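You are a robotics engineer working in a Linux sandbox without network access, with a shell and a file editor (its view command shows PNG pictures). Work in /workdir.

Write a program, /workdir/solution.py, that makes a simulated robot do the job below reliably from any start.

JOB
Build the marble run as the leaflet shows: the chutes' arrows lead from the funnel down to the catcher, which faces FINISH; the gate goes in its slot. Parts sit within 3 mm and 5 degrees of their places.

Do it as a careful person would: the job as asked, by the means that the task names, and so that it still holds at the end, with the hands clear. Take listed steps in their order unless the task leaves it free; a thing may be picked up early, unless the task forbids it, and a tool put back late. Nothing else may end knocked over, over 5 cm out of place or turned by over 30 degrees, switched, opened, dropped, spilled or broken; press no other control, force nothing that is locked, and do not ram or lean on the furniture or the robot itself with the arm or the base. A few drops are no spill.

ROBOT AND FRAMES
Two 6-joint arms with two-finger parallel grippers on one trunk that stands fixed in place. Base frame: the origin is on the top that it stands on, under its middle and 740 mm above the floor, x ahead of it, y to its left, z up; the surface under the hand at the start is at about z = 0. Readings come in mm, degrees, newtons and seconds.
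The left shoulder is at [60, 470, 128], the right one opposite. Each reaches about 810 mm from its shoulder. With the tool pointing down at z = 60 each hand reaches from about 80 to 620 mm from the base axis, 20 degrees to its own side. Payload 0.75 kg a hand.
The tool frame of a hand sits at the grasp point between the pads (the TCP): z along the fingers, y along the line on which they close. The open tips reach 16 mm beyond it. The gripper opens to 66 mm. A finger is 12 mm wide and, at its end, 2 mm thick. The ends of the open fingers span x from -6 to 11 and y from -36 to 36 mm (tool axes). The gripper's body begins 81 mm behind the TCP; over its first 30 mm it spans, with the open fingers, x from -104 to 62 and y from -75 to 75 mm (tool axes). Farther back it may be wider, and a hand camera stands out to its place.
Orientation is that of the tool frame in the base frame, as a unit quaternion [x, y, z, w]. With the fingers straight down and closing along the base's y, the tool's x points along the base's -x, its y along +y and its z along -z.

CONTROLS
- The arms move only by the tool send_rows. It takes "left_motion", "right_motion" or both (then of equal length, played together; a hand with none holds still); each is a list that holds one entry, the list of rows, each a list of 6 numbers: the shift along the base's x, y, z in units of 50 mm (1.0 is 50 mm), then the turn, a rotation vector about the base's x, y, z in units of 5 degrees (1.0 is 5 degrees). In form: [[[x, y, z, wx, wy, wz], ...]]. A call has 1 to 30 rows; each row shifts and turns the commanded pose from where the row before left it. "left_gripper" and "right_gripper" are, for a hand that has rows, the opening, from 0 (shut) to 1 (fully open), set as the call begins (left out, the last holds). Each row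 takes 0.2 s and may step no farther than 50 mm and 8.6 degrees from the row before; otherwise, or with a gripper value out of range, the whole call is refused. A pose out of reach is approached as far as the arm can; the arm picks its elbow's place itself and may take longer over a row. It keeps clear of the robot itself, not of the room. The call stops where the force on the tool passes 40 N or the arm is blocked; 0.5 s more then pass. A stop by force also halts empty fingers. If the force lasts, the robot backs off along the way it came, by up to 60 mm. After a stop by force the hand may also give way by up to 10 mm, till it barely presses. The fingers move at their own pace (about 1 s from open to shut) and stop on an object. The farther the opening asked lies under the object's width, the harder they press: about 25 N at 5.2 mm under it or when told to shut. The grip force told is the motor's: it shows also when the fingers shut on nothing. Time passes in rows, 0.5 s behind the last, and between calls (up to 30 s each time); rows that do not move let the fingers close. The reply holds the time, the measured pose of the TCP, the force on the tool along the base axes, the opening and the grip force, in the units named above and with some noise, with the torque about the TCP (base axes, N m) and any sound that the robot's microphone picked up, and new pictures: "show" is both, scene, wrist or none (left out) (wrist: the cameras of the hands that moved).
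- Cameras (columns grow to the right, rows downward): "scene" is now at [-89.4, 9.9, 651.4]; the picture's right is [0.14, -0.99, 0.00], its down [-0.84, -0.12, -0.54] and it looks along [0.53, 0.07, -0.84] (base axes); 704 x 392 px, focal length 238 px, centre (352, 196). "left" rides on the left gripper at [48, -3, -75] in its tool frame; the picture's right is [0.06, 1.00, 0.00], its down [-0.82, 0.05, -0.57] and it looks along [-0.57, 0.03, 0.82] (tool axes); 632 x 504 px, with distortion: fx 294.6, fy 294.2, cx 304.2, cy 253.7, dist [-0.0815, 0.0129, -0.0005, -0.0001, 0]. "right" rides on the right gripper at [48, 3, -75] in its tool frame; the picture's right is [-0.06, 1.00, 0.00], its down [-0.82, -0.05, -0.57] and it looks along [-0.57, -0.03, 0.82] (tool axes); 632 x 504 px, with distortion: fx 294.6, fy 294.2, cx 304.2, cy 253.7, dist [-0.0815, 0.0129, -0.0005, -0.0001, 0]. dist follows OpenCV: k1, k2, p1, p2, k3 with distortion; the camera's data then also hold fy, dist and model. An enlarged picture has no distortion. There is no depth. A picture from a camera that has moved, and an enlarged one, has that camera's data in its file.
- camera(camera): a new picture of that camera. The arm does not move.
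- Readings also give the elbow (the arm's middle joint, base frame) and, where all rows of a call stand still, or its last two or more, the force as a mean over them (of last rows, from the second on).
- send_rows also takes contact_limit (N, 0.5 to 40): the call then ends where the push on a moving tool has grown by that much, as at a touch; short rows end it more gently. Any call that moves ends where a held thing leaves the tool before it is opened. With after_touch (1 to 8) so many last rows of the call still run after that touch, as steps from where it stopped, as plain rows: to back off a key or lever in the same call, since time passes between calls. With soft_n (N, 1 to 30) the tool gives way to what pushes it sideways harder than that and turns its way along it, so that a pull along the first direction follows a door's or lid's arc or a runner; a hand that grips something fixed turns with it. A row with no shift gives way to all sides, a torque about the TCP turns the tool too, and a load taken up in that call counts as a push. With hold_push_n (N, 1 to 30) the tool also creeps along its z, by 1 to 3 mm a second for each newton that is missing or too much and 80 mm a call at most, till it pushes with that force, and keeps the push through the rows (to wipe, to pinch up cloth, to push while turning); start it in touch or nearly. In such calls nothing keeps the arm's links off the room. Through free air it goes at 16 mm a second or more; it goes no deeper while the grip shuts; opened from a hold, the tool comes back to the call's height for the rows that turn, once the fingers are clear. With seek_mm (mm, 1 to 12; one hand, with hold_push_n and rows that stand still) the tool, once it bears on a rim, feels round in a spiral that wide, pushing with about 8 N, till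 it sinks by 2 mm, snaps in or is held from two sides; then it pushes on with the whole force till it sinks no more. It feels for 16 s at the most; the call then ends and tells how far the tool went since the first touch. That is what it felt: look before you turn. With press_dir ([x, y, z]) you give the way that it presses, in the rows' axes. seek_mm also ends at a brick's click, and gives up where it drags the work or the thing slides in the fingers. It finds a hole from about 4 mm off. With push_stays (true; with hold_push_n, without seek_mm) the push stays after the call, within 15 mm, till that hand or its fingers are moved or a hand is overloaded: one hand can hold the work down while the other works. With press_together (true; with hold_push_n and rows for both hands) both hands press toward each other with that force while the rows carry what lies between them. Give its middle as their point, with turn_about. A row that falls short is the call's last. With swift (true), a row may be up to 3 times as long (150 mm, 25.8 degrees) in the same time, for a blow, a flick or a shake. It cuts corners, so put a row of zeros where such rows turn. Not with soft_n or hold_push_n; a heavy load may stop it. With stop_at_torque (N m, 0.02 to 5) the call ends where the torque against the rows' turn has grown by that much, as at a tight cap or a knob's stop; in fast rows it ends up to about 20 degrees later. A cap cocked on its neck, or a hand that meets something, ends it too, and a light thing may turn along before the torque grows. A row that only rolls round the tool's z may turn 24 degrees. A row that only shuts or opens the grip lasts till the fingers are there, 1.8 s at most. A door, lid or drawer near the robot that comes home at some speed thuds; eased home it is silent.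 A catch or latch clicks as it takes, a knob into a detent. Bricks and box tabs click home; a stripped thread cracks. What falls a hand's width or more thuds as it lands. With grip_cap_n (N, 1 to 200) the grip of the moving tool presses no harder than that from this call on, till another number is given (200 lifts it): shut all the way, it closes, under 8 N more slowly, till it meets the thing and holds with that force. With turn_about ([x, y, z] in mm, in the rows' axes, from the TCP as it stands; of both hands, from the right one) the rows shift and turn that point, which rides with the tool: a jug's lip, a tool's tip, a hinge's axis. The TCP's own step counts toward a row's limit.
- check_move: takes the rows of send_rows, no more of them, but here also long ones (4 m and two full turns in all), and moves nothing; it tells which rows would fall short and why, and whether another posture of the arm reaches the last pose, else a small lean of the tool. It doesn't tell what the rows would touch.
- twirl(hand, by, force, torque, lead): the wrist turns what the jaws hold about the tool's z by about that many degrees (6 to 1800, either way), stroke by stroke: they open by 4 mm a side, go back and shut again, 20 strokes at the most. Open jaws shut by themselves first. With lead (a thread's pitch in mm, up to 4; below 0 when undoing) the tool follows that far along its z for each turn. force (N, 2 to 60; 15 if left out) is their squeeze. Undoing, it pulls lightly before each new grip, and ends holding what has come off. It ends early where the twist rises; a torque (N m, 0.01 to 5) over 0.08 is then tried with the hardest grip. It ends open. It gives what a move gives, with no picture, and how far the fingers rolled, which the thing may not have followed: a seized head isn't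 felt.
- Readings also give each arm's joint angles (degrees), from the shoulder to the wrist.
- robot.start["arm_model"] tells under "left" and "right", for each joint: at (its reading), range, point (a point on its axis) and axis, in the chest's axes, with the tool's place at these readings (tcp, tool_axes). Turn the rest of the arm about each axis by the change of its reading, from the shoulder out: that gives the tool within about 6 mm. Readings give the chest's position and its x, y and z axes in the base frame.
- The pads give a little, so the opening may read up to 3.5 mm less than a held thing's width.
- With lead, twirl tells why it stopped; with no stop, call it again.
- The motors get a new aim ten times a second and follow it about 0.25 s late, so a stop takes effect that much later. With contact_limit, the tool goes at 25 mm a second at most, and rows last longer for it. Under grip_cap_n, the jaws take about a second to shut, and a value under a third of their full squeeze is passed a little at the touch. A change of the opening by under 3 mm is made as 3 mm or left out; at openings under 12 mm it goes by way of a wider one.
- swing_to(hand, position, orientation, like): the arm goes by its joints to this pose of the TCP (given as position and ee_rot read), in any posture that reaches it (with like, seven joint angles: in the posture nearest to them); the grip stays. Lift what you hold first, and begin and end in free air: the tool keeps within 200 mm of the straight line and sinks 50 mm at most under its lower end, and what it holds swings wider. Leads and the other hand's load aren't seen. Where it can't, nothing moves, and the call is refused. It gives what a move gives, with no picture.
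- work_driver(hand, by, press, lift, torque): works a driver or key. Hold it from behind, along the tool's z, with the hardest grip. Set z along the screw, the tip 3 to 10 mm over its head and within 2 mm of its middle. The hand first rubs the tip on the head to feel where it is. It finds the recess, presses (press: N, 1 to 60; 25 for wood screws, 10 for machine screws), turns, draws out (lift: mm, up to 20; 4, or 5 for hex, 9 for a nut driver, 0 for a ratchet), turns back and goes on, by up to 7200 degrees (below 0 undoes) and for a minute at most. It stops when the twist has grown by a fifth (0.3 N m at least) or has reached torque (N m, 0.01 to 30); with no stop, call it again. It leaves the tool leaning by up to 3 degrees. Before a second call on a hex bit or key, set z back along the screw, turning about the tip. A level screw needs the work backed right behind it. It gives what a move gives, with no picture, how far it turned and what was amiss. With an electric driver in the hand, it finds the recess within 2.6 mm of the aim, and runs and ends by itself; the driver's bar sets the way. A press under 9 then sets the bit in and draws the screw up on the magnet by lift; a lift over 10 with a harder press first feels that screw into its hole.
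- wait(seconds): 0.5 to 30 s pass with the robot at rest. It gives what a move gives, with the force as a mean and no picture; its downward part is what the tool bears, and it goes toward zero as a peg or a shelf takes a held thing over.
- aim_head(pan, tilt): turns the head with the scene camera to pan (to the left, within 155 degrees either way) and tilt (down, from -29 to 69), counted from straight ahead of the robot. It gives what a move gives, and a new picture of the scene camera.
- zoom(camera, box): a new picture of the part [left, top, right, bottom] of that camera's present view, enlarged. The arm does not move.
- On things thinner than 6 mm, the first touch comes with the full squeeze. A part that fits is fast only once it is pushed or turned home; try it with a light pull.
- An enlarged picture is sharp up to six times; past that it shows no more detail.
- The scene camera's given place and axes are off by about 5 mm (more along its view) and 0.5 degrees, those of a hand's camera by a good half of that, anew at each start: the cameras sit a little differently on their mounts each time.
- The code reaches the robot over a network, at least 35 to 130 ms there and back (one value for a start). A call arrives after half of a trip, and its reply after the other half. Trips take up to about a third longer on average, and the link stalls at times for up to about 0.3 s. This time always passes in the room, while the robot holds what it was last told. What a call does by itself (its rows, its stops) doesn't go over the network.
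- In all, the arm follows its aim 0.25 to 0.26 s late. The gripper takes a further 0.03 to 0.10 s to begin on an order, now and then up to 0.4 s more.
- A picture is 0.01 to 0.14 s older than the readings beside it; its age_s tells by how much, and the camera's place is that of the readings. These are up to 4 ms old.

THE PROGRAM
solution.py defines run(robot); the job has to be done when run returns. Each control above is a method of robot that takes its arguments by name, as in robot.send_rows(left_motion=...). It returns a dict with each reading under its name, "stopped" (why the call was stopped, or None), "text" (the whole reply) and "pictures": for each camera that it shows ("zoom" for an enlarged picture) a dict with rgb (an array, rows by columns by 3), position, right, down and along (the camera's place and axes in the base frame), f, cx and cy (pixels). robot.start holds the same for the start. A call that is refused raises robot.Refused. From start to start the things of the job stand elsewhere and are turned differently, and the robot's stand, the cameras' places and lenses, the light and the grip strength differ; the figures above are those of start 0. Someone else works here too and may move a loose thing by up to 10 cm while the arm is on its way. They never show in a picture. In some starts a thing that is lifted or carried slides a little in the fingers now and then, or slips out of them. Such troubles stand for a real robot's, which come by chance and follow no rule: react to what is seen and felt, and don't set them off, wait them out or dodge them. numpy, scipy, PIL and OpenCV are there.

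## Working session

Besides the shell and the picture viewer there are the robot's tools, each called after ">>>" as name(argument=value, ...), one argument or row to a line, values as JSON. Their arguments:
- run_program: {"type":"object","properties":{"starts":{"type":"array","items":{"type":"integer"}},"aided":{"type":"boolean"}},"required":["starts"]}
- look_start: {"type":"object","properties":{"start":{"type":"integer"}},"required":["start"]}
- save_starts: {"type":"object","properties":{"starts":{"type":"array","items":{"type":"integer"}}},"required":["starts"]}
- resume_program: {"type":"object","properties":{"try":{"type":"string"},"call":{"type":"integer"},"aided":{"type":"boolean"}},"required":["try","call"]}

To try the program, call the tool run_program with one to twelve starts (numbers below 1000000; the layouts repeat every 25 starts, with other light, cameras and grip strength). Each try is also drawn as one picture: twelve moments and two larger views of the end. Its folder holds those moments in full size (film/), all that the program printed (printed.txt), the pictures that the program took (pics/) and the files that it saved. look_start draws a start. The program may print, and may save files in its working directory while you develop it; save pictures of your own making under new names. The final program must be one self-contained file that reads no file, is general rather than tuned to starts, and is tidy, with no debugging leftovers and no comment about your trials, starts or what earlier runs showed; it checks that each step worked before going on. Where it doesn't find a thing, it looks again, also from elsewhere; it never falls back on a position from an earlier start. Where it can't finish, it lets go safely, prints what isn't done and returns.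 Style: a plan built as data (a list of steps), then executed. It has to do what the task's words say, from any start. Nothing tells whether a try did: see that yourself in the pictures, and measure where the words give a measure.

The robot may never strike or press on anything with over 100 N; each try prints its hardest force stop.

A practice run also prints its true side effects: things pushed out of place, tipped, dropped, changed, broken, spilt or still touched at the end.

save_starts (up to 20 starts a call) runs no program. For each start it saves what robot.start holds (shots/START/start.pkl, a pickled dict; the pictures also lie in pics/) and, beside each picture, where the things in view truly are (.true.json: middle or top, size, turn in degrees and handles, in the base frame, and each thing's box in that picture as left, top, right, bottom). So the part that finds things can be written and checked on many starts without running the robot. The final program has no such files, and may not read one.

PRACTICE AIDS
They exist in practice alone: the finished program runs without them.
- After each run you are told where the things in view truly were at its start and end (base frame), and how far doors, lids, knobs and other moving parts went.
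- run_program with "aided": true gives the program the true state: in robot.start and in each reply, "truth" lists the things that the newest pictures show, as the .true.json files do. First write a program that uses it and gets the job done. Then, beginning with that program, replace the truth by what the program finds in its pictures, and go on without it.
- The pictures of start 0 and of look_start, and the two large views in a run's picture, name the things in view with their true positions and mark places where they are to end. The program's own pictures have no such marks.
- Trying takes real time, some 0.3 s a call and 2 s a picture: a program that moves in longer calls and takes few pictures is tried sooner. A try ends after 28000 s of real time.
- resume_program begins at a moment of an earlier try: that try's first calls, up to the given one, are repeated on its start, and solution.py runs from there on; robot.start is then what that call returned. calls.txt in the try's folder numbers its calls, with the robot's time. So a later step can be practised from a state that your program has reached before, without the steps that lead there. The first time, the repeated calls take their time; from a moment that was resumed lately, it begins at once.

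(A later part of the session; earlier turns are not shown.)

>>> run_program(
  starts=[8007,8015,8018,8002,8010,8019],
)

```text
start 8007: the program ran to its end; ended at 677 s after 247 calls; force stops 0; side effects: none; picture: runs/043_start8007/film.png
truly, at the start (base frame, mm): tower column middle [188.0, -333.0, 20.0], turned 131.0 degrees; tower column middle [124.0, -583.0, 20.0], turned -169.0 degrees; tower column middle [344.0, -523.0, 20.0], turned -14.0 degrees; tower column middle [543.0, 107.0, 20.0], turned -78.0 degrees; tower column middle [429.0, 228.0, 20.0], turned -168.0 degrees; marble chute middle [179.0, 189.0, 20.0], turned -122.0 degrees; marble chute middle [377.0, -377.0, 20.0], turned 161.0 degrees; marble chute middle [356.0, 119.0, 20.0], turned -153.0 degrees; marble chute middle [487.0, -541.0, 20.0], turned 70.0 degrees; marble catcher middle [106.0, -41.0, 20.0], turned -42.0 degrees; start funnel middle [437.0, 5.0, 16.0], turned 31.0 degrees; start gate middle [247.0, -422.0, 7.0], turned -27.0 degrees; crank handle middle [385.0, 425.0, 13.0], turned -90.0 degrees; output pointer middle [415.0, 493.0, 5.0], turned -90.0 degrees; short spacer middle [335.0, 500.0, 6.0], turned -90.0 degrees; thumb nut middle [305.0, 435.0, 7.0], turned -90.0 degrees
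truly, at the end (base frame, mm): tower column middle [305.0, -235.0, 43.0], turned 102.0 degrees; tower column middle [305.0, -235.0, 75.0], turned -64.0 degrees; tower column middle [418.0, -170.0, 43.0], turned 30.0 degrees; tower column middle [417.0, -170.0, 139.0], turned 176.0 degrees; tower column middle [305.0, -105.0, 107.0], turned -3.0 degrees; marble chute middle [361.0, -137.0, 75.0], turned 150.0 degrees; marble chute middle [361.0, -202.0, 107.0], turned 30.0 degrees; marble chute middle [305.0, -170.0, 139.0], turned -90.0 degrees; marble chute middle [361.0, -137.0, 171.0], turned 150.0 degrees; marble catcher middle [288.0, -105.0, 43.0], turned -180.0 degrees; start funnel middle [417.0, -170.0, 199.0], turned 31.0 degrees; start gate middle [361.0, -137.0, 181.0], turned 150.0 degrees; short spacer middle [275.0, 620.0, 6.0], turned -90.0 degrees; long spacer middle [275.0, 560.0, 17.0], turned -90.0 degrees; thumb nut middle [335.0, 620.0, 7.0], turned -90.0 degrees; medium spacer middle [275.0, 500.0, 12.0], turned -90.0 degrees
Trouble: the red chute is not where it was
The marble run is built.

start 8015: the program ran to its end; ended at 621 s after 242 calls; force stops 0; side effects: none; picture: runs/043_start8015/film.png
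truly, at the start (base frame, mm): tower column middle [133.0, 33.0, 20.0], turned 171.0 degrees; tower column middle [209.0, -287.0, 20.0], turned -117.0 degrees; tower column middle [230.0, 430.0, 20.0], turned 48.0 degrees; tower column middle [272.0, 161.0, 20.0], turned 128.0 degrees; marble chute middle [386.0, 259.0, 20.0], turned 14.0 degrees; marble chute middle [222.0, -203.0, 20.0], turned 178.0 degrees; marble chute middle [540.0, 422.0, 20.0], turned -42.0 degrees; marble chute middle [434.0, -250.0, 20.0], turned 84.0 degrees; marble catcher middle [151.0, 288.0, 20.0], turned -129.0 degrees; start funnel middle [406.0, 145.0, 16.0], turned -174.0 degrees; start gate middle [276.0, -272.0, 7.0], turned -173.0 degrees; marble run board middle [335.0, -20.0, 16.0], turned -90.0 degrees; crank handle middle [385.0, 575.0, 13.0], turned -90.0 degrees; thumb nut middle [305.0, 585.0, 7.0], turned -90.0 degrees; marble run leaflet middle [612.0, -54.0, 133.0], turned -95.0 degrees; short spacer middle [335.0, 650.0, 6.0], turned -90.0 degrees
truly, at the end (base frame, mm): tower column middle [417.0, -21.0, 139.0], turned 52.0 degrees; tower column middle [305.0, -85.0, 43.0], turned 0.0 degrees; tower column middle [305.0, -85.0, 75.0], turned -100.0 degrees; tower column middle [418.0, -20.0, 43.0], turned -132.0 degrees; tower column middle [305.0, 44.0, 107.0], turned 113.0 degrees; marble chute middle [361.0, 12.0, 75.0], turned 150.0 degrees; marble chute middle [361.0, -53.0, 107.0], turned 30.0 degrees; marble chute middle [305.0, -21.0, 139.0], turned -90.0 degrees; marble chute middle [361.0, 11.0, 171.0], turned 150.0 degrees; marble catcher middle [288.0, 45.0, 43.0], turned 180.0 degrees; start funnel middle [418.0, -22.0, 199.0], turned -128.0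 degrees; start gate middle [361.0, 11.0, 181.0], turned -30.0 degrees; long spacer middle [275.0, 710.0, 17.0], turned -90.0 degrees; medium spacer middle [275.0, 650.0, 12.0], turned -90.0 degrees; short spacer middle [275.0, 770.0, 6.0], turned -90.0 degrees; thumb nut middle [305.0, 585.0, 7.0], turned -90.0 degrees
The marble run is built.

start 8018: the program ran to its end; ended at 663 s after 255 calls; force stops 0; side effects: none; picture: runs/043_start8018/film.png
truly, at the start (base frame, mm): tower column middle [485.0, 2.0, 20.0], turned -94.0 degrees; tower column middle [134.0, -286.0, 20.0], turned -83.0 degrees; tower column middle [490.0, -57.0, 20.0], turned 87.0 degrees; tower column middle [155.0, 197.0, 20.0], turned -76.0 degrees; tower column middle [381.0, 220.0, 20.0], turned 82.0 degrees; marble chute middle [248.0, 301.0, 20.0], turned -87.0 degrees; marble chute middle [533.0, -293.0, 20.0], turned -74.0 degrees; marble chute middle [456.0, 319.0, 20.0], turned 79.0 degrees; marble chute middle [377.0, -200.0, 20.0], turned 125.0 degrees; marble catcher middle [347.0, 423.0, 20.0], turned -79.0 degrees; start funnel middle [477.0, 473.0, 16.0], turned -91.0 degrees; start gate middle [256.0, -413.0, 7.0], turned -60.0 degrees; marble run board middle [335.0, 30.0, 16.0], turned -90.0 degrees; marble run leaflet middle [632.0, 34.0, 133.0], turned -90.0 degrees; gate rest middle [355.0, -395.0, 8.0], turned -90.0 degrees
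truly, at the end (base frame, mm): tower column middle [418.0, 30.0, 43.0], turned -66.0 degrees; tower column middle [305.0, -35.0, 75.0], turned -84.0 degrees; tower column middle [305.0, -35.0, 43.0], turned 101.0 degrees; tower column middle [418.0, 30.0, 139.0], turned 88.0 degrees; tower column middle [306.0, 95.0, 107.0], turned 82.0 degrees; marble chute middle [361.0, 62.0, 75.0], turned 150.0 degrees; marble chute middle [361.0, -3.0, 107.0], turned 30.0 degrees; marble chute middle [305.0, 30.0, 139.0], turned -90.0 degrees; marble chute middle [362.0, 62.0, 171.0], turned 150.0 degrees; marble catcher middle [288.0, 95.0, 43.0], turned 180.0 degrees; start funnel middle [418.0, 29.0, 199.0], turned 70.0 degrees; start gate middle [361.0, 63.0, 181.0], turned -30.0 degrees; medium spacer middle [275.0, 700.0, 12.0], turned -90.0 degrees; long spacer middle [275.0, 760.0, 17.0], turned -90.0 degrees; thumb nut middle [305.0, 635.0, 7.0], turned -90.0 degrees; short spacer middle [335.0, 700.0, 6.0], turned -90.0 degrees
The marble run is built.

start 8002: the program ran to its end; ended at 670 s after 263 calls; force stops 0; side effects: none; picture: runs/043_start8002/film.png
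truly, at the start (base frame, mm): tower column middle [229.0, -151.0, 20.0], turned -97.0 degrees; tower column middle [144.0, -144.0, 20.0], turned 151.0 degrees; tower column middle [431.0, -319.0, 20.0], turned -82.0 degrees; tower column middle [352.0, 489.0, 20.0], turned 8.0 degrees; tower column middle [432.0, 556.0, 20.0], turned -161.0 degrees; marble chute middle [110.0, 109.0, 20.0], turned 165.0 degrees; marble chute middle [259.0, -409.0, 20.0], turned -68.0 degrees; marble chute middle [454.0, 357.0, 20.0], turned -102.0 degrees; marble chute middle [367.0, -207.0, 20.0], turned -24.0 degrees; marble catcher middle [196.0, 232.0, 20.0], turned -38.0 degrees; start funnel middle [246.0, 367.0, 16.0], turned -7.0 degrees; start gate middle [295.0, -126.0, 7.0], turned 25.0 degrees; marble run board middle [335.0, 30.0, 16.0], turned -90.0 degrees; marble run leaflet middle [622.0, 31.0, 133.0], turned -87.0 degrees; gate rest middle [355.0, -395.0, 8.0], turned -90.0 degrees; crank handle middle [385.0, 625.0, 13.0], turned -90.0 degrees
truly, at the end (base frame, mm): tower column middle [305.0, -35.0, 43.0], turned -97.0 degrees; tower column middle [305.0, -35.0, 75.0], turned 120.0 degrees; tower column middle [418.0, 30.0, 139.0], turned 98.0 degrees; tower column middle [305.0, 95.0, 107.0], turned 138.0 degrees; marble chute middle [361.0, 63.0, 75.0], turned 150.0 degrees; marble chute middle [362.0, -2.0, 107.0], turned 30.0 degrees; marble chute middle [305.0, 30.0, 139.0], turned -90.0 degrees; marble chute middle [362.0, 63.0, 171.0], turned 150.0 degrees; marble catcher middle [288.0, 95.0, 43.0], turned -180.0 degrees; start funnel middle [418.0, 30.0, 199.0], turned 113.0 degrees; start gate middle [362.0, 63.0, 181.0], turned -30.0 degrees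; medium spacer middle [275.0, 700.0, 12.0], turned -90.0 degrees; long spacer middle [275.0, 760.0, 17.0], turned -90.0 degrees; thumb nut middle [305.0, 635.0, 7.0], turned -90.0 degrees; short spacer middle [335.0, 700.0, 6.0], turned -90.0 degrees; medium spacer middle [335.0, 760.0, 12.0], turned -90.0 degrees
The marble run is built.

start 8010: the program ran to its end; ended at 649 s after 245 calls; force stops 0; side effects: none; picture: runs/043_start8010/film.png
truly, at the start (base frame, mm): tower column middle [284.0, -152.0, 20.0], turned -28.0 degrees; tower column middle [494.0, -387.0, 20.0], turned 114.0 degrees; tower column middle [305.0, -233.0, 20.0], turned 84.0 degrees; tower column middle [362.0, 433.0, 20.0], turned 34.0 degrees; tower column middle [224.0, 427.0, 20.0], turned -155.0 degrees; marble chute middle [139.0, 198.0, 20.0], turned -84.0 degrees; marble chute middle [414.0, -217.0, 20.0], turned 83.0 degrees; marble chute middle [275.0, 296.0, 20.0], turned -108.0 degrees; marble chute middle [244.0, -334.0, 20.0], turned 177.0 degrees; marble catcher middle [568.0, 401.0, 20.0], turned -55.0 degrees; start funnel middle [399.0, 511.0, 16.0], turned 21.0 degrees; start gate middle [78.0, -104.0, 7.0], turned 112.0 degrees; marble run board middle [335.0, 30.0, 16.0], turned -90.0 degrees; marble run leaflet middle [582.0, 40.0, 133.0], turned -92.0 degrees; gate rest middle [355.0, -395.0, 8.0], turned -90.0 degrees; crank handle middle [385.0, 625.0, 13.0], turned -90.0 degrees
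truly, at the end (base frame, mm): tower column middle [306.0, -35.0, 75.0], turned -28.0 degrees; tower column middle [305.0, -35.0, 43.0], turned 97.0 degrees; tower column middle [306.0, 95.0, 107.0], turned -11.0 degrees; tower column middle [419.0, 30.0, 139.0], turned -50.0 degrees; marble chute middle [362.0, 63.0, 75.0], turned 150.0 degrees; marble chute middle [362.0, -2.0, 107.0], turned 30.0 degrees; marble chute middle [306.0, 30.0, 139.0], turned -90.0 degrees; marble chute middle [362.0, 63.0, 171.0], turned 150.0 degrees; marble catcher middle [288.0, 95.0, 43.0], turned -180.0 degrees; start funnel middle [419.0, 31.0, 199.0], turned -174.0 degrees; start gate middle [363.0, 63.0, 181.0], turned -30.0 degrees; medium spacer middle [275.0, 700.0, 12.0], turned -90.0 degrees; long spacer middle [275.0, 760.0, 17.0], turned -90.0 degrees; thumb nut middle [305.0, 635.0, 7.0], turned -90.0 degrees; short spacer middle [335.0, 700.0, 6.0], turned -90.0 degrees; medium spacer middle [335.0, 760.0, 12.0], turned -90.0 degrees
The marble run is built.

start 8019: the program ran to its end; ended at 643 s after 255 calls; force stops 0; side effects: none; picture: runs/043_start8019/film.png
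truly, at the start (base frame, mm): tower column middle [87.0, -138.0, 20.0], turned 96.0 degrees; tower column middle [116.0, -244.0, 20.0], turned 121.0 degrees; tower column middle [420.0, -362.0, 20.0], turned 167.0 degrees; tower column middle [365.0, 485.0, 20.0], turned 99.0 degrees; tower column middle [245.0, 208.0, 20.0], turned -27.0 degrees; marble chute middle [306.0, 359.0, 20.0], turned -32.0 degrees; marble chute middle [312.0, -273.0, 20.0], turned 114.0 degrees; marble chute middle [436.0, 308.0, 20.0], turned -87.0 degrees; marble chute middle [424.0, -197.0, 20.0], turned -96.0 degrees; marble catcher middle [363.0, 238.0, 20.0], turned -66.0 degrees; start funnel middle [140.0, 116.0, 16.0], turned 51.0 degrees; start gate middle [495.0, -120.0, 7.0], turned 54.0 degrees; marble run board middle [335.0, 30.0, 16.0], turned -90.0 degrees; marble run leaflet middle [629.0, 30.0, 133.0], turned -90.0 degrees; gate rest middle [355.0, -395.0, 8.0], turned -90.0 degrees
truly, at the end (base frame, mm): tower column middle [417.0, 30.0, 139.0], turned 141.0 degrees; tower column middle [304.0, -35.0, 75.0], turned 106.0 degrees; tower column middle [305.0, -35.0, 43.0], turned -148.0 degrees; tower column middle [305.0, 95.0, 107.0], turned 39.0 degrees; tower column middle [417.0, 30.0, 43.0], turned -132.0 degrees; marble chute middle [361.0, 62.0, 75.0], turned 150.0 degrees; marble chute middle [361.0, -3.0, 107.0], turned 30.0 degrees; marble chute middle [305.0, 30.0, 139.0], turned -90.0 degrees; marble chute middle [361.0, 63.0, 171.0], turned 150.0 degrees; marble catcher middle [288.0, 95.0, 43.0], turned 180.0 degrees; start funnel middle [417.0, 30.0, 199.0], turned -144.0 degrees; start gate middle [362.0, 62.0, 181.0], turned -30.0 degrees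; medium spacer middle [275.0, 700.0, 12.0], turned -90.0 degrees; long spacer middle [275.0, 760.0, 17.0], turned -90.0 degrees; thumb nut middle [305.0, 635.0, 7.0], turned -90.0 degrees; short spacer middle [335.0, 700.0, 6.0], turned -90.0 degrees
The marble run is built.
```

View /workdir/runs/043_start8015/film.png

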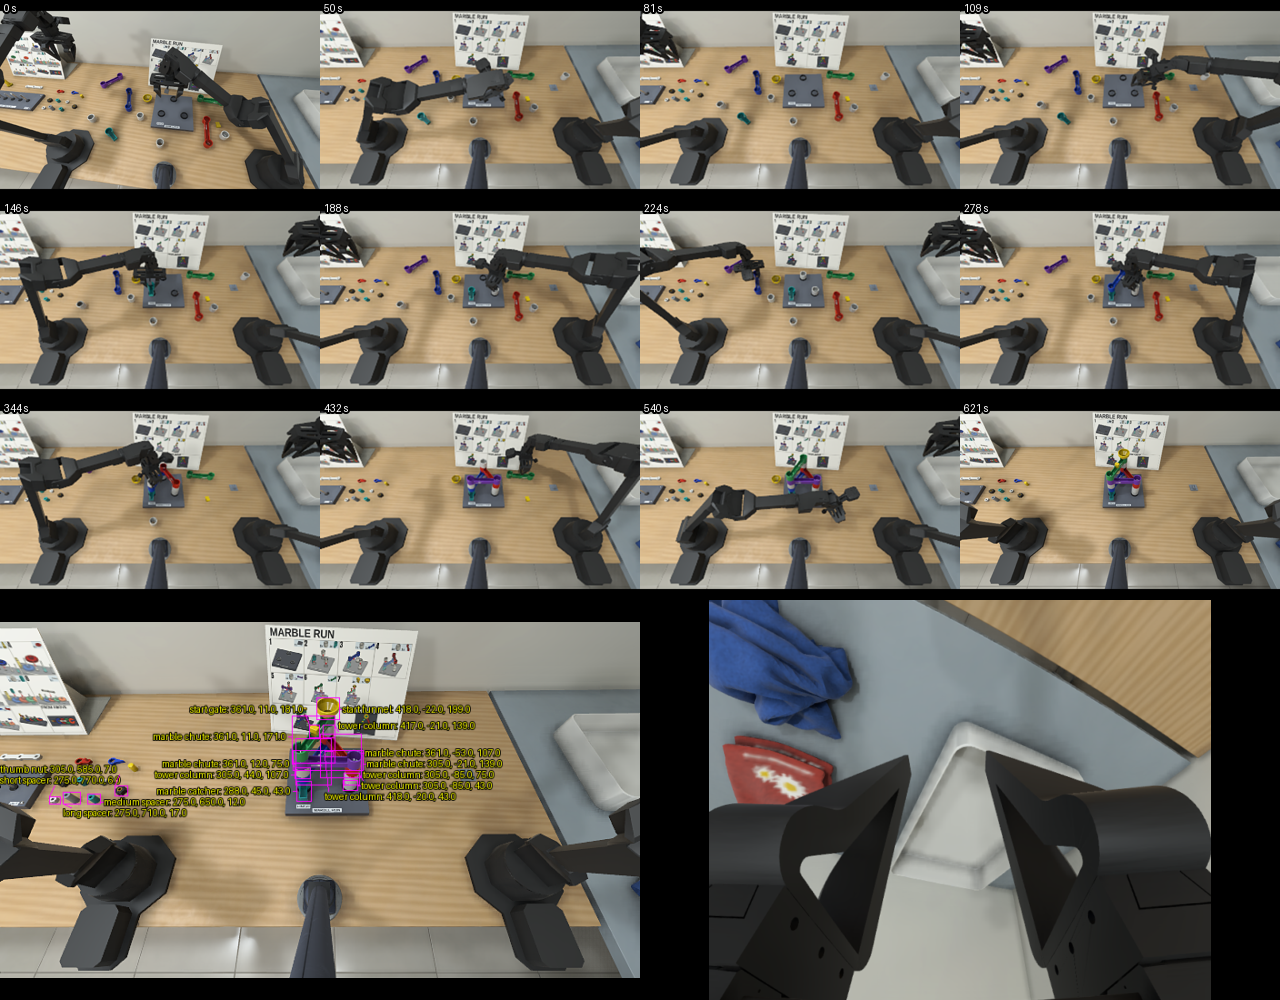

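>>> run_program(
  starts=[8101,8104,8108,8112,8121,8123],
)

```text
start 8101: the program ran to its end; ended at 573 s after 232 calls; force stops 0; side effects: none; picture: runs/044_start8101/film.png
truly, at the start (base frame, mm): tower column middle [166.0, -375.0, 20.0], turned 64.0 degrees; tower column middle [476.0, -562.0, 20.0], turned -34.0 degrees; tower column middle [401.0, -542.0, 20.0], turned 163.0 degrees; tower column middle [441.0, -84.0, 20.0], turned -44.0 degrees; tower column middle [105.0, -201.0, 20.0], turned -97.0 degrees; marble chute middle [358.0, 174.0, 20.0], turned 81.0 degrees; marble chute middle [308.0, -432.0, 20.0], turned 81.0 degrees; marble chute middle [378.0, 12.0, 20.0], turned 6.0 degrees; marble chute middle [386.0, -393.0, 20.0], turned 82.0 degrees; marble catcher middle [168.0, 15.0, 20.0], turned 95.0 degrees; start funnel middle [256.0, 188.0, 16.0], turned -159.0 degrees; start gate middle [231.0, -437.0, 7.0], turned -143.0 degrees; output pointer middle [365.0, 493.0, 5.0], turned -90.0 degrees; crank handle middle [335.0, 425.0, 13.0], turned -90.0 degrees; short spacer middle [285.0, 500.0, 6.0], turned -90.0 degrees; hand crank middle [365.0, 598.0, 11.0], turned -90.0 degrees
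truly, at the end (base frame, mm): tower column middle [368.0, -169.0, 43.0], turned 50.0 degrees; tower column middle [368.0, -170.0, 139.0], turned 36.0 degrees; tower column middle [255.0, -235.0, 43.0], turned -136.0 degrees; tower column middle [255.0, -105.0, 107.0], turned -27.0 degrees; tower column middle [255.0, -234.0, 75.0], turned -127.0 degrees; marble chute middle [311.0, -137.0, 75.0], turned 150.0 degrees; marble chute middle [311.0, -202.0, 107.0], turned 30.0 degrees; marble chute middle [255.0, -170.0, 139.0], turned -90.0 degrees; marble chute middle [312.0, -137.0, 171.0], turned 150.0 degrees; marble catcher middle [238.0, -105.0, 43.0], turned -180.0 degrees; start funnel middle [367.0, -169.0, 199.0], turned -69.0 degrees; start gate middle [312.0, -137.0, 181.0], turned 150.0 degrees; short spacer middle [225.0, 620.0, 6.0], turned -90.0 degrees; long spacer middle [225.0, 560.0, 17.0], turned -90.0 degrees; thumb nut middle [285.0, 620.0, 7.0], turned -90.0 degrees; gate rest middle [305.0, -595.0, 8.0], turned -90.0 degrees
The marble run is built.

start 8104: the program ran to its end; ended at 657 s after 249 calls; force stops 0; side effects: none; picture: runs/044_start8104/film.png
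truly, at the start (base frame, mm): tower column middle [419.0, -474.0, 20.0], turned -111.0 degrees; tower column middle [277.0, -245.0, 20.0], turned 168.0 degrees; tower column middle [206.0, -332.0, 20.0], turned 6.0 degrees; tower column middle [242.0, 394.0, 20.0], turned -43.0 degrees; tower column middle [144.0, -11.0, 20.0], turned 75.0 degrees; marble chute middle [349.0, 166.0, 20.0], turned -90.0 degrees; marble chute middle [196.0, -477.0, 20.0], turned 94.0 degrees; marble chute middle [533.0, 278.0, 20.0], turned 53.0 degrees; marble chute middle [401.0, -331.0, 20.0], turned 76.0 degrees; marble catcher middle [198.0, 211.0, 20.0], turned -11.0 degrees; start funnel middle [405.0, 370.0, 16.0], turned -77.0 degrees; start gate middle [638.0, -347.0, 7.0], turned 91.0 degrees; marble run board middle [335.0, -70.0, 16.0], turned -90.0 degrees; marble run leaflet middle [573.0, -64.0, 133.0], turned -91.0 degrees; gate rest middle [355.0, -495.0, 8.0], turned -90.0 degrees
truly, at the end (base frame, mm): tower column middle [305.0, -135.0, 75.0], turned -66.0 degrees; tower column middle [418.0, -70.0, 43.0], turned 168.0 degrees; tower column middle [305.0, -135.0, 43.0], turned 6.0 degrees; tower column middle [305.0, -5.0, 107.0], turned -73.0 degrees; tower column middle [418.0, -70.0, 139.0], turned -74.0 degrees; marble chute middle [361.0, -37.0, 75.0], turned 150.0 degrees; marble chute middle [362.0, -103.0, 107.0], turned 30.0 degrees; marble chute middle [305.0, -70.0, 139.0], turned -90.0 degrees; marble chute middle [362.0, -37.0, 171.0], turned 150.0 degrees; marble catcher middle [288.0, -5.0, 43.0], turned -180.0 degrees; start funnel middle [419.0, -70.0, 199.0], turned 42.0 degrees; start gate middle [361.0, -37.0, 181.0], turned -30.0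 degrees; long spacer middle [275.0, 660.0, 17.0], turned -90.0 degrees; medium spacer middle [275.0, 600.0, 12.0], turned -90.0 degrees; short spacer middle [275.0, 720.0, 6.0], turned -90.0 degrees; medium spacer middle [335.0, 660.0, 12.0], turned -90.0 degrees
The marble run is built.

start 8108: the program ran to its end; ended at 639 s after 251 calls; force stops 0; side effects: none; picture: runs/044_start8108/film.png
truly, at the start (base frame, mm): tower column middle [518.0, -272.0, 20.0], turned 142.0 degrees; tower column middle [276.0, -247.0, 20.0], turned 173.0 degrees; tower column middle [519.0, -362.0, 20.0], turned -169.0 degrees; tower column middle [159.0, 74.0, 20.0], turned -95.0 degrees; tower column middle [438.0, 492.0, 20.0], turned -162.0 degrees; marble chute middle [401.0, 185.0, 20.0], turned 178.0 degrees; marble chute middle [274.0, -173.0, 20.0], turned 5.0 degrees; marble chute middle [524.0, 329.0, 20.0], turned 92.0 degrees; marble chute middle [417.0, -228.0, 20.0], turned 83.0 degrees; marble catcher middle [413.0, 346.0, 20.0], turned 67.0 degrees; start funnel middle [267.0, 324.0, 16.0], turned 171.0 degrees; start gate middle [148.0, -296.0, 7.0], turned -69.0 degrees; marble run board middle [335.0, 30.0, 16.0], turned -90.0 degrees; gate rest middle [355.0, -395.0, 8.0], turned -90.0 degrees; marble run leaflet middle [624.0, 14.0, 133.0], turned -88.0 degrees
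truly, at the end (base frame, mm): tower column middle [305.0, -35.0, 43.0], turned -173.0 degrees; tower column middle [305.0, -35.0, 75.0], turned -124.0 degrees; tower column middle [418.0, 30.0, 139.0], turned 70.0 degrees; tower column middle [305.0, 95.0, 107.0], turned 138.0 degrees; marble chute middle [361.0, 63.0, 75.0], turned 150.0 degrees; marble chute middle [361.0, -3.0, 107.0], turned 30.0 degrees; marble chute middle [305.0, 30.0, 139.0], turned -90.0 degrees; marble chute middle [362.0, 62.0, 171.0], turned 150.0 degrees; marble catcher middle [288.0, 95.0, 43.0], turned -180.0 degrees; start funnel middle [418.0, 30.0, 199.0], turned -68.0 degrees; start gate middle [361.0, 62.0, 181.0], turned -30.0 degrees; medium spacer middle [275.0, 700.0, 12.0], turned -90.0 degrees; long spacer middle [275.0, 760.0, 17.0], turned -90.0 degrees; thumb nut middle [305.0, 635.0, 7.0], turned -90.0 degrees; short spacer middle [335.0, 700.0, 6.0], turned -90.0 degrees; medium spacer middle [335.0, 760.0, 12.0], turned -90.0 degrees
The marble run is built.

start 8112: the program ran to its end; ended at 588 s after 226 calls; force stops 0; side effects: none; picture: runs/044_start8112/film.png
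truly, at the start (base frame, mm): tower column middle [247.0, -378.0, 20.0], turned 146.0 degrees; tower column middle [107.0, -123.0, 20.0], turned -125.0 degrees; tower column middle [332.0, -230.0, 20.0], turned 80.0 degrees; tower column middle [127.0, 325.0, 20.0], turned 161.0 degrees; tower column middle [334.0, 169.0, 20.0], turned 104.0 degrees; marble chute middle [316.0, 92.0, 20.0], turned 179.0 degrees; marble chute middle [343.0, -359.0, 20.0], turned -96.0 degrees; marble chute middle [540.0, 200.0, 20.0], turned -5.0 degrees; marble chute middle [437.0, -319.0, 20.0], turned 88.0 degrees; marble catcher middle [327.0, 419.0, 20.0], turned 17.0 degrees; start funnel middle [295.0, 250.0, 16.0], turned -101.0 degrees; start gate middle [593.0, -441.0, 7.0], turned -71.0 degrees; marble run board middle [335.0, -70.0, 16.0], turned -90.0 degrees; marble run leaflet middle [616.0, -81.0, 133.0], turned -93.0 degrees; gate rest middle [355.0, -495.0, 8.0], turned -90.0 degrees
truly, at the end (base frame, mm): tower column middle [418.0, -70.0, 139.0], turned 12.0 degrees; tower column middle [305.0, -135.0, 75.0], turned -155.0 degrees; tower column middle [305.0, -135.0, 43.0], turned 65.0 degrees; tower column middle [306.0, -5.0, 107.0], turned -95.0 degrees; marble chute middle [362.0, -38.0, 75.0], turned 150.0 degrees; marble chute middle [362.0, -102.0, 107.0], turned 30.0 degrees; marble chute middle [305.0, -70.0, 139.0], turned -90.0 degrees; marble chute middle [362.0, -38.0, 171.0], turned 150.0 degrees; marble catcher middle [288.0, -5.0, 43.0], turned 180.0 degrees; start funnel middle [418.0, -71.0, 199.0], turned 48.0 degrees; start gate middle [362.0, -38.0, 181.0], turned -30.0 degrees; long spacer middle [275.0, 660.0, 17.0], turned -90.0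 degrees; medium spacer middle [275.0, 600.0, 12.0], turned -90.0 degrees; short spacer middle [275.0, 720.0, 6.0], turned -90.0 degrees; medium spacer middle [335.0, 660.0, 12.0], turned -90.0 degrees; thumb nut middle [335.0, 720.0, 7.0], turned -90.0 degrees
The marble run is built.

start 8121: the program ran to its end; ended at 630 s after 243 calls; force stops 0; side effects: none; picture: runs/044_start8121/film.png
truly, at the start (base frame, mm): tower column middle [280.0, -226.0, 20.0], turned -171.0 degrees; tower column middle [448.0, -236.0, 20.0], turned -63.0 degrees; tower column middle [85.0, -337.0, 20.0], turned 128.0 degrees; tower column middle [200.0, 140.0, 20.0], turned 82.0 degrees; tower column middle [130.0, -40.0, 20.0], turned -142.0 degrees; marble chute middle [329.0, 178.0, 20.0], turned -110.0 degrees; marble chute middle [360.0, -289.0, 20.0], turned 99.0 degrees; marble chute middle [548.0, 233.0, 20.0], turned 150.0 degrees; marble chute middle [499.0, -379.0, 20.0], turned 36.0 degrees; marble catcher middle [110.0, 205.0, 20.0], turned 170.0 degrees; start funnel middle [227.0, 345.0, 16.0], turned 100.0 degrees; start gate middle [181.0, -234.0, 7.0], turned -111.0 degrees; marble run board middle [335.0, -70.0, 16.0], turned -90.0 degrees; marble run leaflet middle [629.0, -70.0, 133.0], turned -90.0 degrees; gate rest middle [355.0, -495.0, 8.0], turned -90.0 degrees
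truly, at the end (base frame, mm): tower column middle [305.0, -135.0, 43.0], turned -172.0 degrees; tower column middle [418.0, -70.0, 43.0], turned -49.0 degrees; tower column middle [305.0, -135.0, 75.0], turned 98.0 degrees; tower column middle [305.0, -5.0, 107.0], turned 96.0 degrees; tower column middle [418.0, -71.0, 139.0], turned 82.0 degrees; marble chute middle [361.0, -37.0, 75.0], turned 150.0 degrees; marble chute middle [362.0, -103.0, 107.0], turned 30.0 degrees; marble chute middle [305.0, -71.0, 139.0], turned -90.0 degrees; marble chute middle [362.0, -38.0, 171.0], turned 150.0 degrees; marble catcher middle [288.0, -5.0, 43.0], turned -180.0 degrees; start funnel middle [418.0, -71.0, 199.0], turned -126.0 degrees; start gate middle [361.0, -38.0, 181.0], turned -30.0 degrees; long spacer middle [275.0, 660.0, 17.0], turned -90.0 degrees; medium spacer middle [275.0, 600.0, 12.0], turned -90.0 degrees; short spacer middle [275.0, 720.0, 6.0], turned -90.0 degrees; medium spacer middle [335.0, 660.0, 12.0], turned -90.0 degrees
The marble run is built.

start 8123: the program ran to its end; ended at 653 s after 250 calls; force stops 0; side effects: none; picture: runs/044_start8123/film.png
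truly, at the start (base frame, mm): tower column middle [169.0, -79.0, 20.0], turned -154.0 degrees; tower column middle [270.0, -452.0, 20.0], turned -128.0 degrees; tower column middle [266.0, -138.0, 20.0], turned -24.0 degrees; tower column middle [485.0, 176.0, 20.0], turned 89.0 degrees; tower column middle [475.0, 355.0, 20.0], turned -2.0 degrees; marble chute middle [260.0, 325.0, 20.0], turned 164.0 degrees; marble chute middle [411.0, -229.0, 20.0], turned 85.0 degrees; marble chute middle [403.0, 252.0, 20.0], turned -85.0 degrees; marble chute middle [569.0, -370.0, 20.0], turned -13.0 degrees; marble catcher middle [115.0, 55.0, 20.0], turned -178.0 degrees; start funnel middle [263.0, 467.0, 16.0], turned 37.0 degrees; start gate middle [229.0, -300.0, 7.0], turned 8.0 degrees; marble run board middle [335.0, 30.0, 16.0], turned -90.0 degrees; gate rest middle [355.0, -395.0, 8.0], turned -90.0 degrees; marble run leaflet middle [629.0, 30.0, 133.0], turned -90.0 degrees
truly, at the end (base frame, mm): tower column middle [305.0, -35.0, 75.0], turned -168.0 degrees; tower column middle [418.0, 30.0, 43.0], turned 52.0 degrees; tower column middle [305.0, -35.0, 43.0], turned -24.0 degrees; tower column middle [418.0, 30.0, 139.0], turned 90.0 degrees; tower column middle [305.0, 95.0, 107.0], turned -33.0 degrees; marble chute middle [362.0, 62.0, 75.0], turned 150.0 degrees; marble chute middle [362.0, -3.0, 107.0], turned 30.0 degrees; marble chute middle [305.0, 30.0, 139.0], turned -90.0 degrees; marble chute middle [362.0, 62.0, 171.0], turned 150.0 degrees; marble catcher middle [288.0, 95.0, 43.0], turned 180.0 degrees; start funnel middle [418.0, 30.0, 199.0], turned 128.0 degrees; start gate middle [362.0, 62.0, 181.0], turned -30.0 degrees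; medium spacer middle [275.0, 700.0, 12.0], turned -90.0 degrees; long spacer middle [275.0, 760.0, 17.0], turned -90.0 degrees; thumb nut middle [305.0, 635.0, 7.0], turned -90.0 degrees; short spacer middle [335.0, 700.0, 6.0], turned -90.0 degrees
The marble run is built.
```

```bash
cd /workdir && sed -n 60,297p src/c_vision.py
```

```text
    def pixels(self, P):
        x, y, z = moved(inv(self.T), P).T
        x, y = x / np.maximum(z, 1), y / np.maximum(z, 1)
        k1, k2, p1, p2, k3 = self.dist
        r = np.minimum(x * x + y * y, 3)
        g = 1 + r * (k1 + r * (k2 + r * k3))
        uv = np.c_[x * g + 2 * p1 * x * y + p2 * (r + 2 * x * x), y * g + p1 * (r + 2 * y * y) + 2 * p2 * x * y]
        return np.clip(uv * self.f + self.centre, -9999, 9999)

    def on_level(self, uv, z):
        """Where the rays through pixels uv meet the level z."""
        xy = ((np.reshape(uv, (-1, 1, 2)) - self.centre) / self.f).astype(float)
        rays = np.c_[cv2.undistortPoints(xy, np.eye(3), self.dist)[:, 0], np.ones(len(xy))] @ self.T[:3, :3].T
        return self.T[:3, 3] + rays * (z - self.T[2, 3]) / np.minimum(rays[:, 2:], -1e-3)

    def scale(self, p):
        """Pixels per mm at point p."""
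        return self.f[0] / max(moved(inv(self.T), p)[2], 1)

    def sees(self, P, blockers=()):
        uv = self.pixels(P)
        seen = (uv > 3).all(1) & (uv < self.size - 4).all(1)
        for shape, T in [*self.blockers, *blockers]:
            seen[seen] = ~shape.hides(moved(inv(T), P[seen]), moved(inv(T), self.T[:3, 3]), 1.0)
        return seen

    def mask(self, colour):
        if "hsv" not in self.cache:
            balanced = cv2.GaussianBlur(self.rgb, (0, 0), 0.8) * self.gain.astype(np.float32)
            self.cache["hsv"] = cv2.cvtColor(balanced, cv2.COLOR_RGB2HSV, dst=balanced).transpose(2, 0, 1)
        hue, saturation, value = self.cache["hsv"]
        if colour == "white":
            return (saturation < 0.2) & (value > 85)
        if colour == "grey":
            return (saturation < np.where(abs(hue - 220) < 60, 0.45, 0.17)) & (value < 200)
        if colour == "wood":
            return (hue > 17) & (hue < 44) & (saturation > 0.22) & (saturation < 0.66) & (value > 45)
        low, high = HUES[colour]
        least = {"red": 0.55, "yellow": 0.56, "blue": 0.5}.get(colour, 0.35)
        return ((hue - low) % 360 < (high - low) % 360) & (saturation > least) & (value > 25)

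    def silhouette(self, shape, T, within=np.inf):
        """The pixels of those of the shape's pieces whose middles are within that distance of the camera."""
        inside = np.zeros(self.rgb.shape[:2], np.uint8)
        for _, corners, centre, _ in shape.pieces:
            if np.linalg.norm(moved(T, centre) - self.T[:3, 3]) < within:
                cv2.fillConvexPoly(inside, cv2.convexHull(np.rint(self.pixels(moved(T, corners))).astype(np.int32)), 1)
        return inside > 0

    def distance_to(self, colour):
        """Each pixel's distance to the colour, in quarter pixels."""
        if colour not in self.cache:
            self.cache[colour] = distances(self.mask(colour))
        return self.cache[colour]

    def edge_distances(self):
        """For eight directions, each pixel's distance to the nearest edge that runs that way, in quarter pixels."""
        if "edges" not in self.cache:
            gx, gy = np.zeros((2, *self.rgb.shape[:2]), np.float32)
            for channel in range(3):
                image = cv2.GaussianBlur(self.image[..., channel], (0, 0), 0.7)
                dx, dy = cv2.Sobel(image, -1, 1, 0), cv2.Sobel(image, -1, 0, 1)
                stronger = dx * dx + dy * dy > gx * gx + gy * gy
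                gx, gy = np.where(stronger, dx, gx), np.where(stronger, dy, gy)
            edges = cv2.Canny((4 * gx).astype(np.int16), (4 * gy).astype(np.int16), 45, 90, L2gradient=True) > 0
            way = np.arctan2(gy, gx) * 8 / np.pi
            self.cache["edges"] = np.array([distances(edges & (abs((way - k + 4) % 8 - 4) < 1.1)) for k in range(8)])
        return self.cache["edges"]

    def nearest_edges(self, uv, normals, reach):
        """Offset along the normals to the likeliest edge, and its strength."""
        s = np.arange(-reach - 1, reach + 1.25, 0.5)
        profile = 0
        for aside in (-1.5, 0, 1.5):
            at = ((uv + aside * normals[:, ::-1] * [1, -1])[:, None] + s[:, None] * normals[:, None]).astype(np.float32)
            profile = profile + cv2.remap(self.image, at[..., 0], at[..., 1], cv2.INTER_CUBIC,
                                          borderMode=cv2.BORDER_REPLICATE) / 3
        slope, s = np.linalg.norm(profile[:, 2:] - profile[:, :-2], axis=2), s[2:-2]
        before, here, after = slope[:, :-2], slope[:, 1:-1], slope[:, 2:]
        merit = np.where((here >= before) & (here > after), np.sqrt(here) * np.exp(-(s / reach) ** 2), 0)
        best = np.arange(len(uv)), merit.argmax(1)
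        bend = np.minimum(before[best] - 2 * here[best] + after[best], -1e-6)
        offset = s[best[1]] + np.clip(0.25 * (before[best] - after[best]) / bend, -0.5, 0.5)
        return offset, here[best] * (merit[best] > 0)


@dataclass
class Fit:
    T: np.ndarray
    match: float = 0.0
    count: int = 0
    information: np.ndarray = None


def outline(view, shape, T, blockers=()):
    """The edge points of a shape at pose T that the camera sees, with their directions, in the shape's frame."""
    P, D = shape.visible_edges(moved(inv(T), view.T[:3, 3]))
    seen = view.sees(moved(T, P), blockers)
    return P[seen], D[seen]


def linearised(view, T, P, D):
    """Pixels and edge normals of the points, and how the pixels change with a small move of the shape."""
    uv = view.pixels(moved(T, P))
    along = view.pixels(moved(T, P + 0.2 * D)) - uv
    normals = along[:, ::-1] * [-1, 1] / (np.linalg.norm(along, axis=1, keepdims=True) + 1e-9)
    steps = [view.pixels(moved(T, P + 0.01 * e)) for e in np.eye(3)]
    steps += [view.pixels(moved(T, P + np.radians(0.01) * np.cross(e, P))) for e in np.eye(3)]
    return uv, normals, (np.stack(steps, 2) - uv[..., None]) / 0.01


def refine(view, shape, T, guess, spread, blockers=(), reaches=(4, 3, 2, 2)):
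    """Pull the shape's edges onto the picture's; the pose is held to guess within spread."""
    prior = 1 / np.square(spread)
    for turn, reach in enumerate(reaches):
        if turn % 2 == 0:
            P, D = outline(view, shape, T, blockers)
        if len(P) < 12:
            return Fit(T)
        uv, normals, J = linearised(view, T, P, D)
        J = np.einsum("nij,ni->nj", J, normals)
        offset, strength = view.nearest_edges(uv, normals, reach)
        away, step = untwist(inv(guess) @ T), np.zeros(6)
        for tolerance in np.geomspace(0.7 * reach, 0.8, 5):
            weight = 0.5 * np.clip((strength - 1.5) / 5, 0, 1) / (1 + ((offset - J @ step) / tolerance) ** 2) ** 2
            information = (J.T * weight) @ J
            step = np.linalg.solve(information + np.diag(prior), (J.T * weight) @ offset - prior * away)
        T = T @ twist(step)
    matched = np.clip(strength - 1.5, 0, 1) * np.exp(-((offset - J @ step) / 1.1) ** 4)
    return Fit(T, matched.mean(), len(P), information)


def sparse_outline(view, T, P, D, count):
    """Some of the outline's points: them, their pixels, their edge directions (0 to 7) and their pixels' motion."""
    chosen = np.linspace(0, len(P) - 1, min(len(P), count)).astype(int)
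    uv, normals, J = linearised(view, T, P[chosen], D[chosen])
    return P[chosen], uv, np.round(np.arctan2(normals[:, 1], normals[:, 0]) * 8 / np.pi).astype(int) % 8, J


def merits(view, uv, ways, tolerance, colour):
    """How near each of several outlines runs to edges of the right direction and to the colour."""
    u, v = np.clip(np.rint(uv), 0, view.size - 1).astype(int).transpose(2, 0, 1)
    merit = np.maximum(1 - view.edge_distances()[ways, v, u] / (4 * tolerance), 0)
    if colour:
        merit = (merit + 0.4) / 1.4 * np.maximum(1 - view.distance_to(colour)[v, u] / (8 * tolerance + 16), 0.1)
    return np.where(((uv >= 0) & (uv < view.size)).all(2), merit, 0.3).mean(1)


def likeliest(view, shape, T, spread, blockers, keep=3, tries=1500):
    """Of many poses within spread of T, those whose outline lies best on edges."""
    P, D = outline(view, shape, T, blockers)
    if len(P) < 12:
        return []
    _, uv, ways, J = sparse_outline(view, T, P, D, 140)
    J, spread, rng = J.reshape(-1, 6).T, np.array(spread, float), np.random.default_rng(0)
    tolerance = np.clip(0.35 * np.sqrt(np.mean(np.square(J.T * spread)) * 6), 2.5, 16)
    X = np.vstack([np.zeros(6), rng.normal(size=(tries, 6)) * spread])
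    for shrink in (0.4, 0.2, 0.1, 0.05, None):
        merit = merits(view, uv + (X @ J).reshape(len(X), -1, 2), ways, tolerance, shape.colour)
        order, best = np.argsort(0.002 * np.square(X / spread).sum(1) - merit)[:200], []
        while len(order) and len(best) < (8 if shrink else keep):
            best.append(order[0])
            order = order[np.sqrt(np.square((X[order] - X[order[0]]) @ J).mean(1)) > 0.5 * tolerance]
        if shrink:
            X = np.vstack([X[best], np.repeat(X[best], 70, 0) + rng.normal(size=(70 * len(best), 6)) * spread * shrink])
            tolerance = max(0.65 * tolerance, 2.5)
    return [T @ twist(X[k]) for k in best]


def colour_test(view, shape, guess, blockers, expected):
    """A function that tells, from 0 to 1, how well the shape's colour fills its silhouette at a pose and ends there.

    White is all about, so it counts for less. What is not expected near guess needs more of its colour, beside
    what the known things show of it, and little of the top's.
    """
    middle = moved(guess, shape.corners().mean(0))
    distance, scale, mask = np.linalg.norm(middle - view.T[:3, 3]), view.scale(middle), view.mask(shape.colour)
    covered = alike = np.zeros(mask.shape, bool)
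    for other, T in [*view.blockers, *blockers]:
        covered = covered | view.silhouette(other, T, distance)
        if other.colour in (shape.colour, None):
            alike = alike | view.silhouette(other, T)
        if other.colour == shape.colour and not expected:
            mask = mask & ~grown(view.silhouette(other, T), 2)
    covered, alike = grown(covered, 1), grown(alike, 2)
    enough, fine = (0.2, 0.0 if expected else 0.6) if shape.colour == "white" else (0.6, 1.5)

    def test(T):
        silhouette = view.silhouette(shape, T)
        inside = silhouette & ~covered
        band = grown(silhouette, 4 * scale + 2) & ~grown(silhouette, 0.3 * scale + 1) & ~covered & ~alike
        fill, spill = ((mask & area).sum() / (area.sum() + 1) for area in (inside, band))
        bare = 0 if expected or shape.colour != "white" else (view.mask("wood") & inside).sum() / (inside.sum() + 1)
        return min(fill / enough * (3 if expected else 1), 1) * max(1 - fine * spill, 0) * min(1.35 - bare, 1)

    return test


def locate(view, shape, guess, spread, blockers=(), expected=True):
    """The best fit of a shape that lies within about spread (in its own frame) of guess."""
    starts = [guess] + likeliest(view, shape, guess, spread, blockers)
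    fits = [refine(view, shape, T, guess, spread, blockers) for T in starts]
    if shape.colour:
        test = colour_test(view, shape, guess, blockers, expected)
        for fit in fits:
            fit.match *= test(fit.T) * (fit.count >= 25)
    most = max(max(fit.count for fit in fits), 1)
    return max(fits, key=lambda fit: fit.match * (fit.count / most) ** 0.5)


def search(view, shape, seeds, turns, colour, step, keep):
    """Try the shape, posed by each of turns, at each of the seed points: the best poses that differ."""
    seeds = np.unique(np.c_[np.round(seeds[:, :2] / step) * step, seeds[:, 2]], axis=0)
    if not len(seeds):
        return []
    width = 0.2 * np.linalg.norm(seeds.mean(0) - view.T[:3, 3])
    cells, found = np.floor((seeds - seeds.min(0)) / [width, width, 1]), []
    hull = np.vstack([moved(turn, shape.corners()) for turn in turns])
    hull = hull[ConvexHull(hull).vertices]
    radius = np.linalg.norm(hull, axis=1).max()
    for cell in np.unique(cells, axis=0):
        here = seeds[(cells == cell).all(1)]
        middle = here.mean(0)
        local = view.around(middle + hull, abs(here - middle).max() + 10)
        for turn in turns:
            T = shifted(turn, middle)
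            P, _, ways, _ = sparse_outline(local, T, *shape.visible_edges(moved(inv(T), view.T[:3, 3])), 90)
            uv = local.pixels((moved(turn, P) + here[:, None]).reshape(-1, 3)).reshape(len(here), -1, 2)
            merit = merits(local, uv, ways, max(1.3 * step * view.scale(middle), 3), colour)
            for _ in range(keep if len(turns) == 1 else 1):
                best = here[merit.argmax()]
                found.append((merit.max(), shifted(turn, best)))
                merit[np.linalg.norm(here - best, axis=1) < radius] = 0
    poses = []
    for merit, T in sorted(found, key=lambda f: -f[0]):
        if len(poses) < keep and merit > 0.25 and all(np.linalg.norm(difference(T, other)) > 16 for other in poses):
            poses.append(T)
    return poses
```

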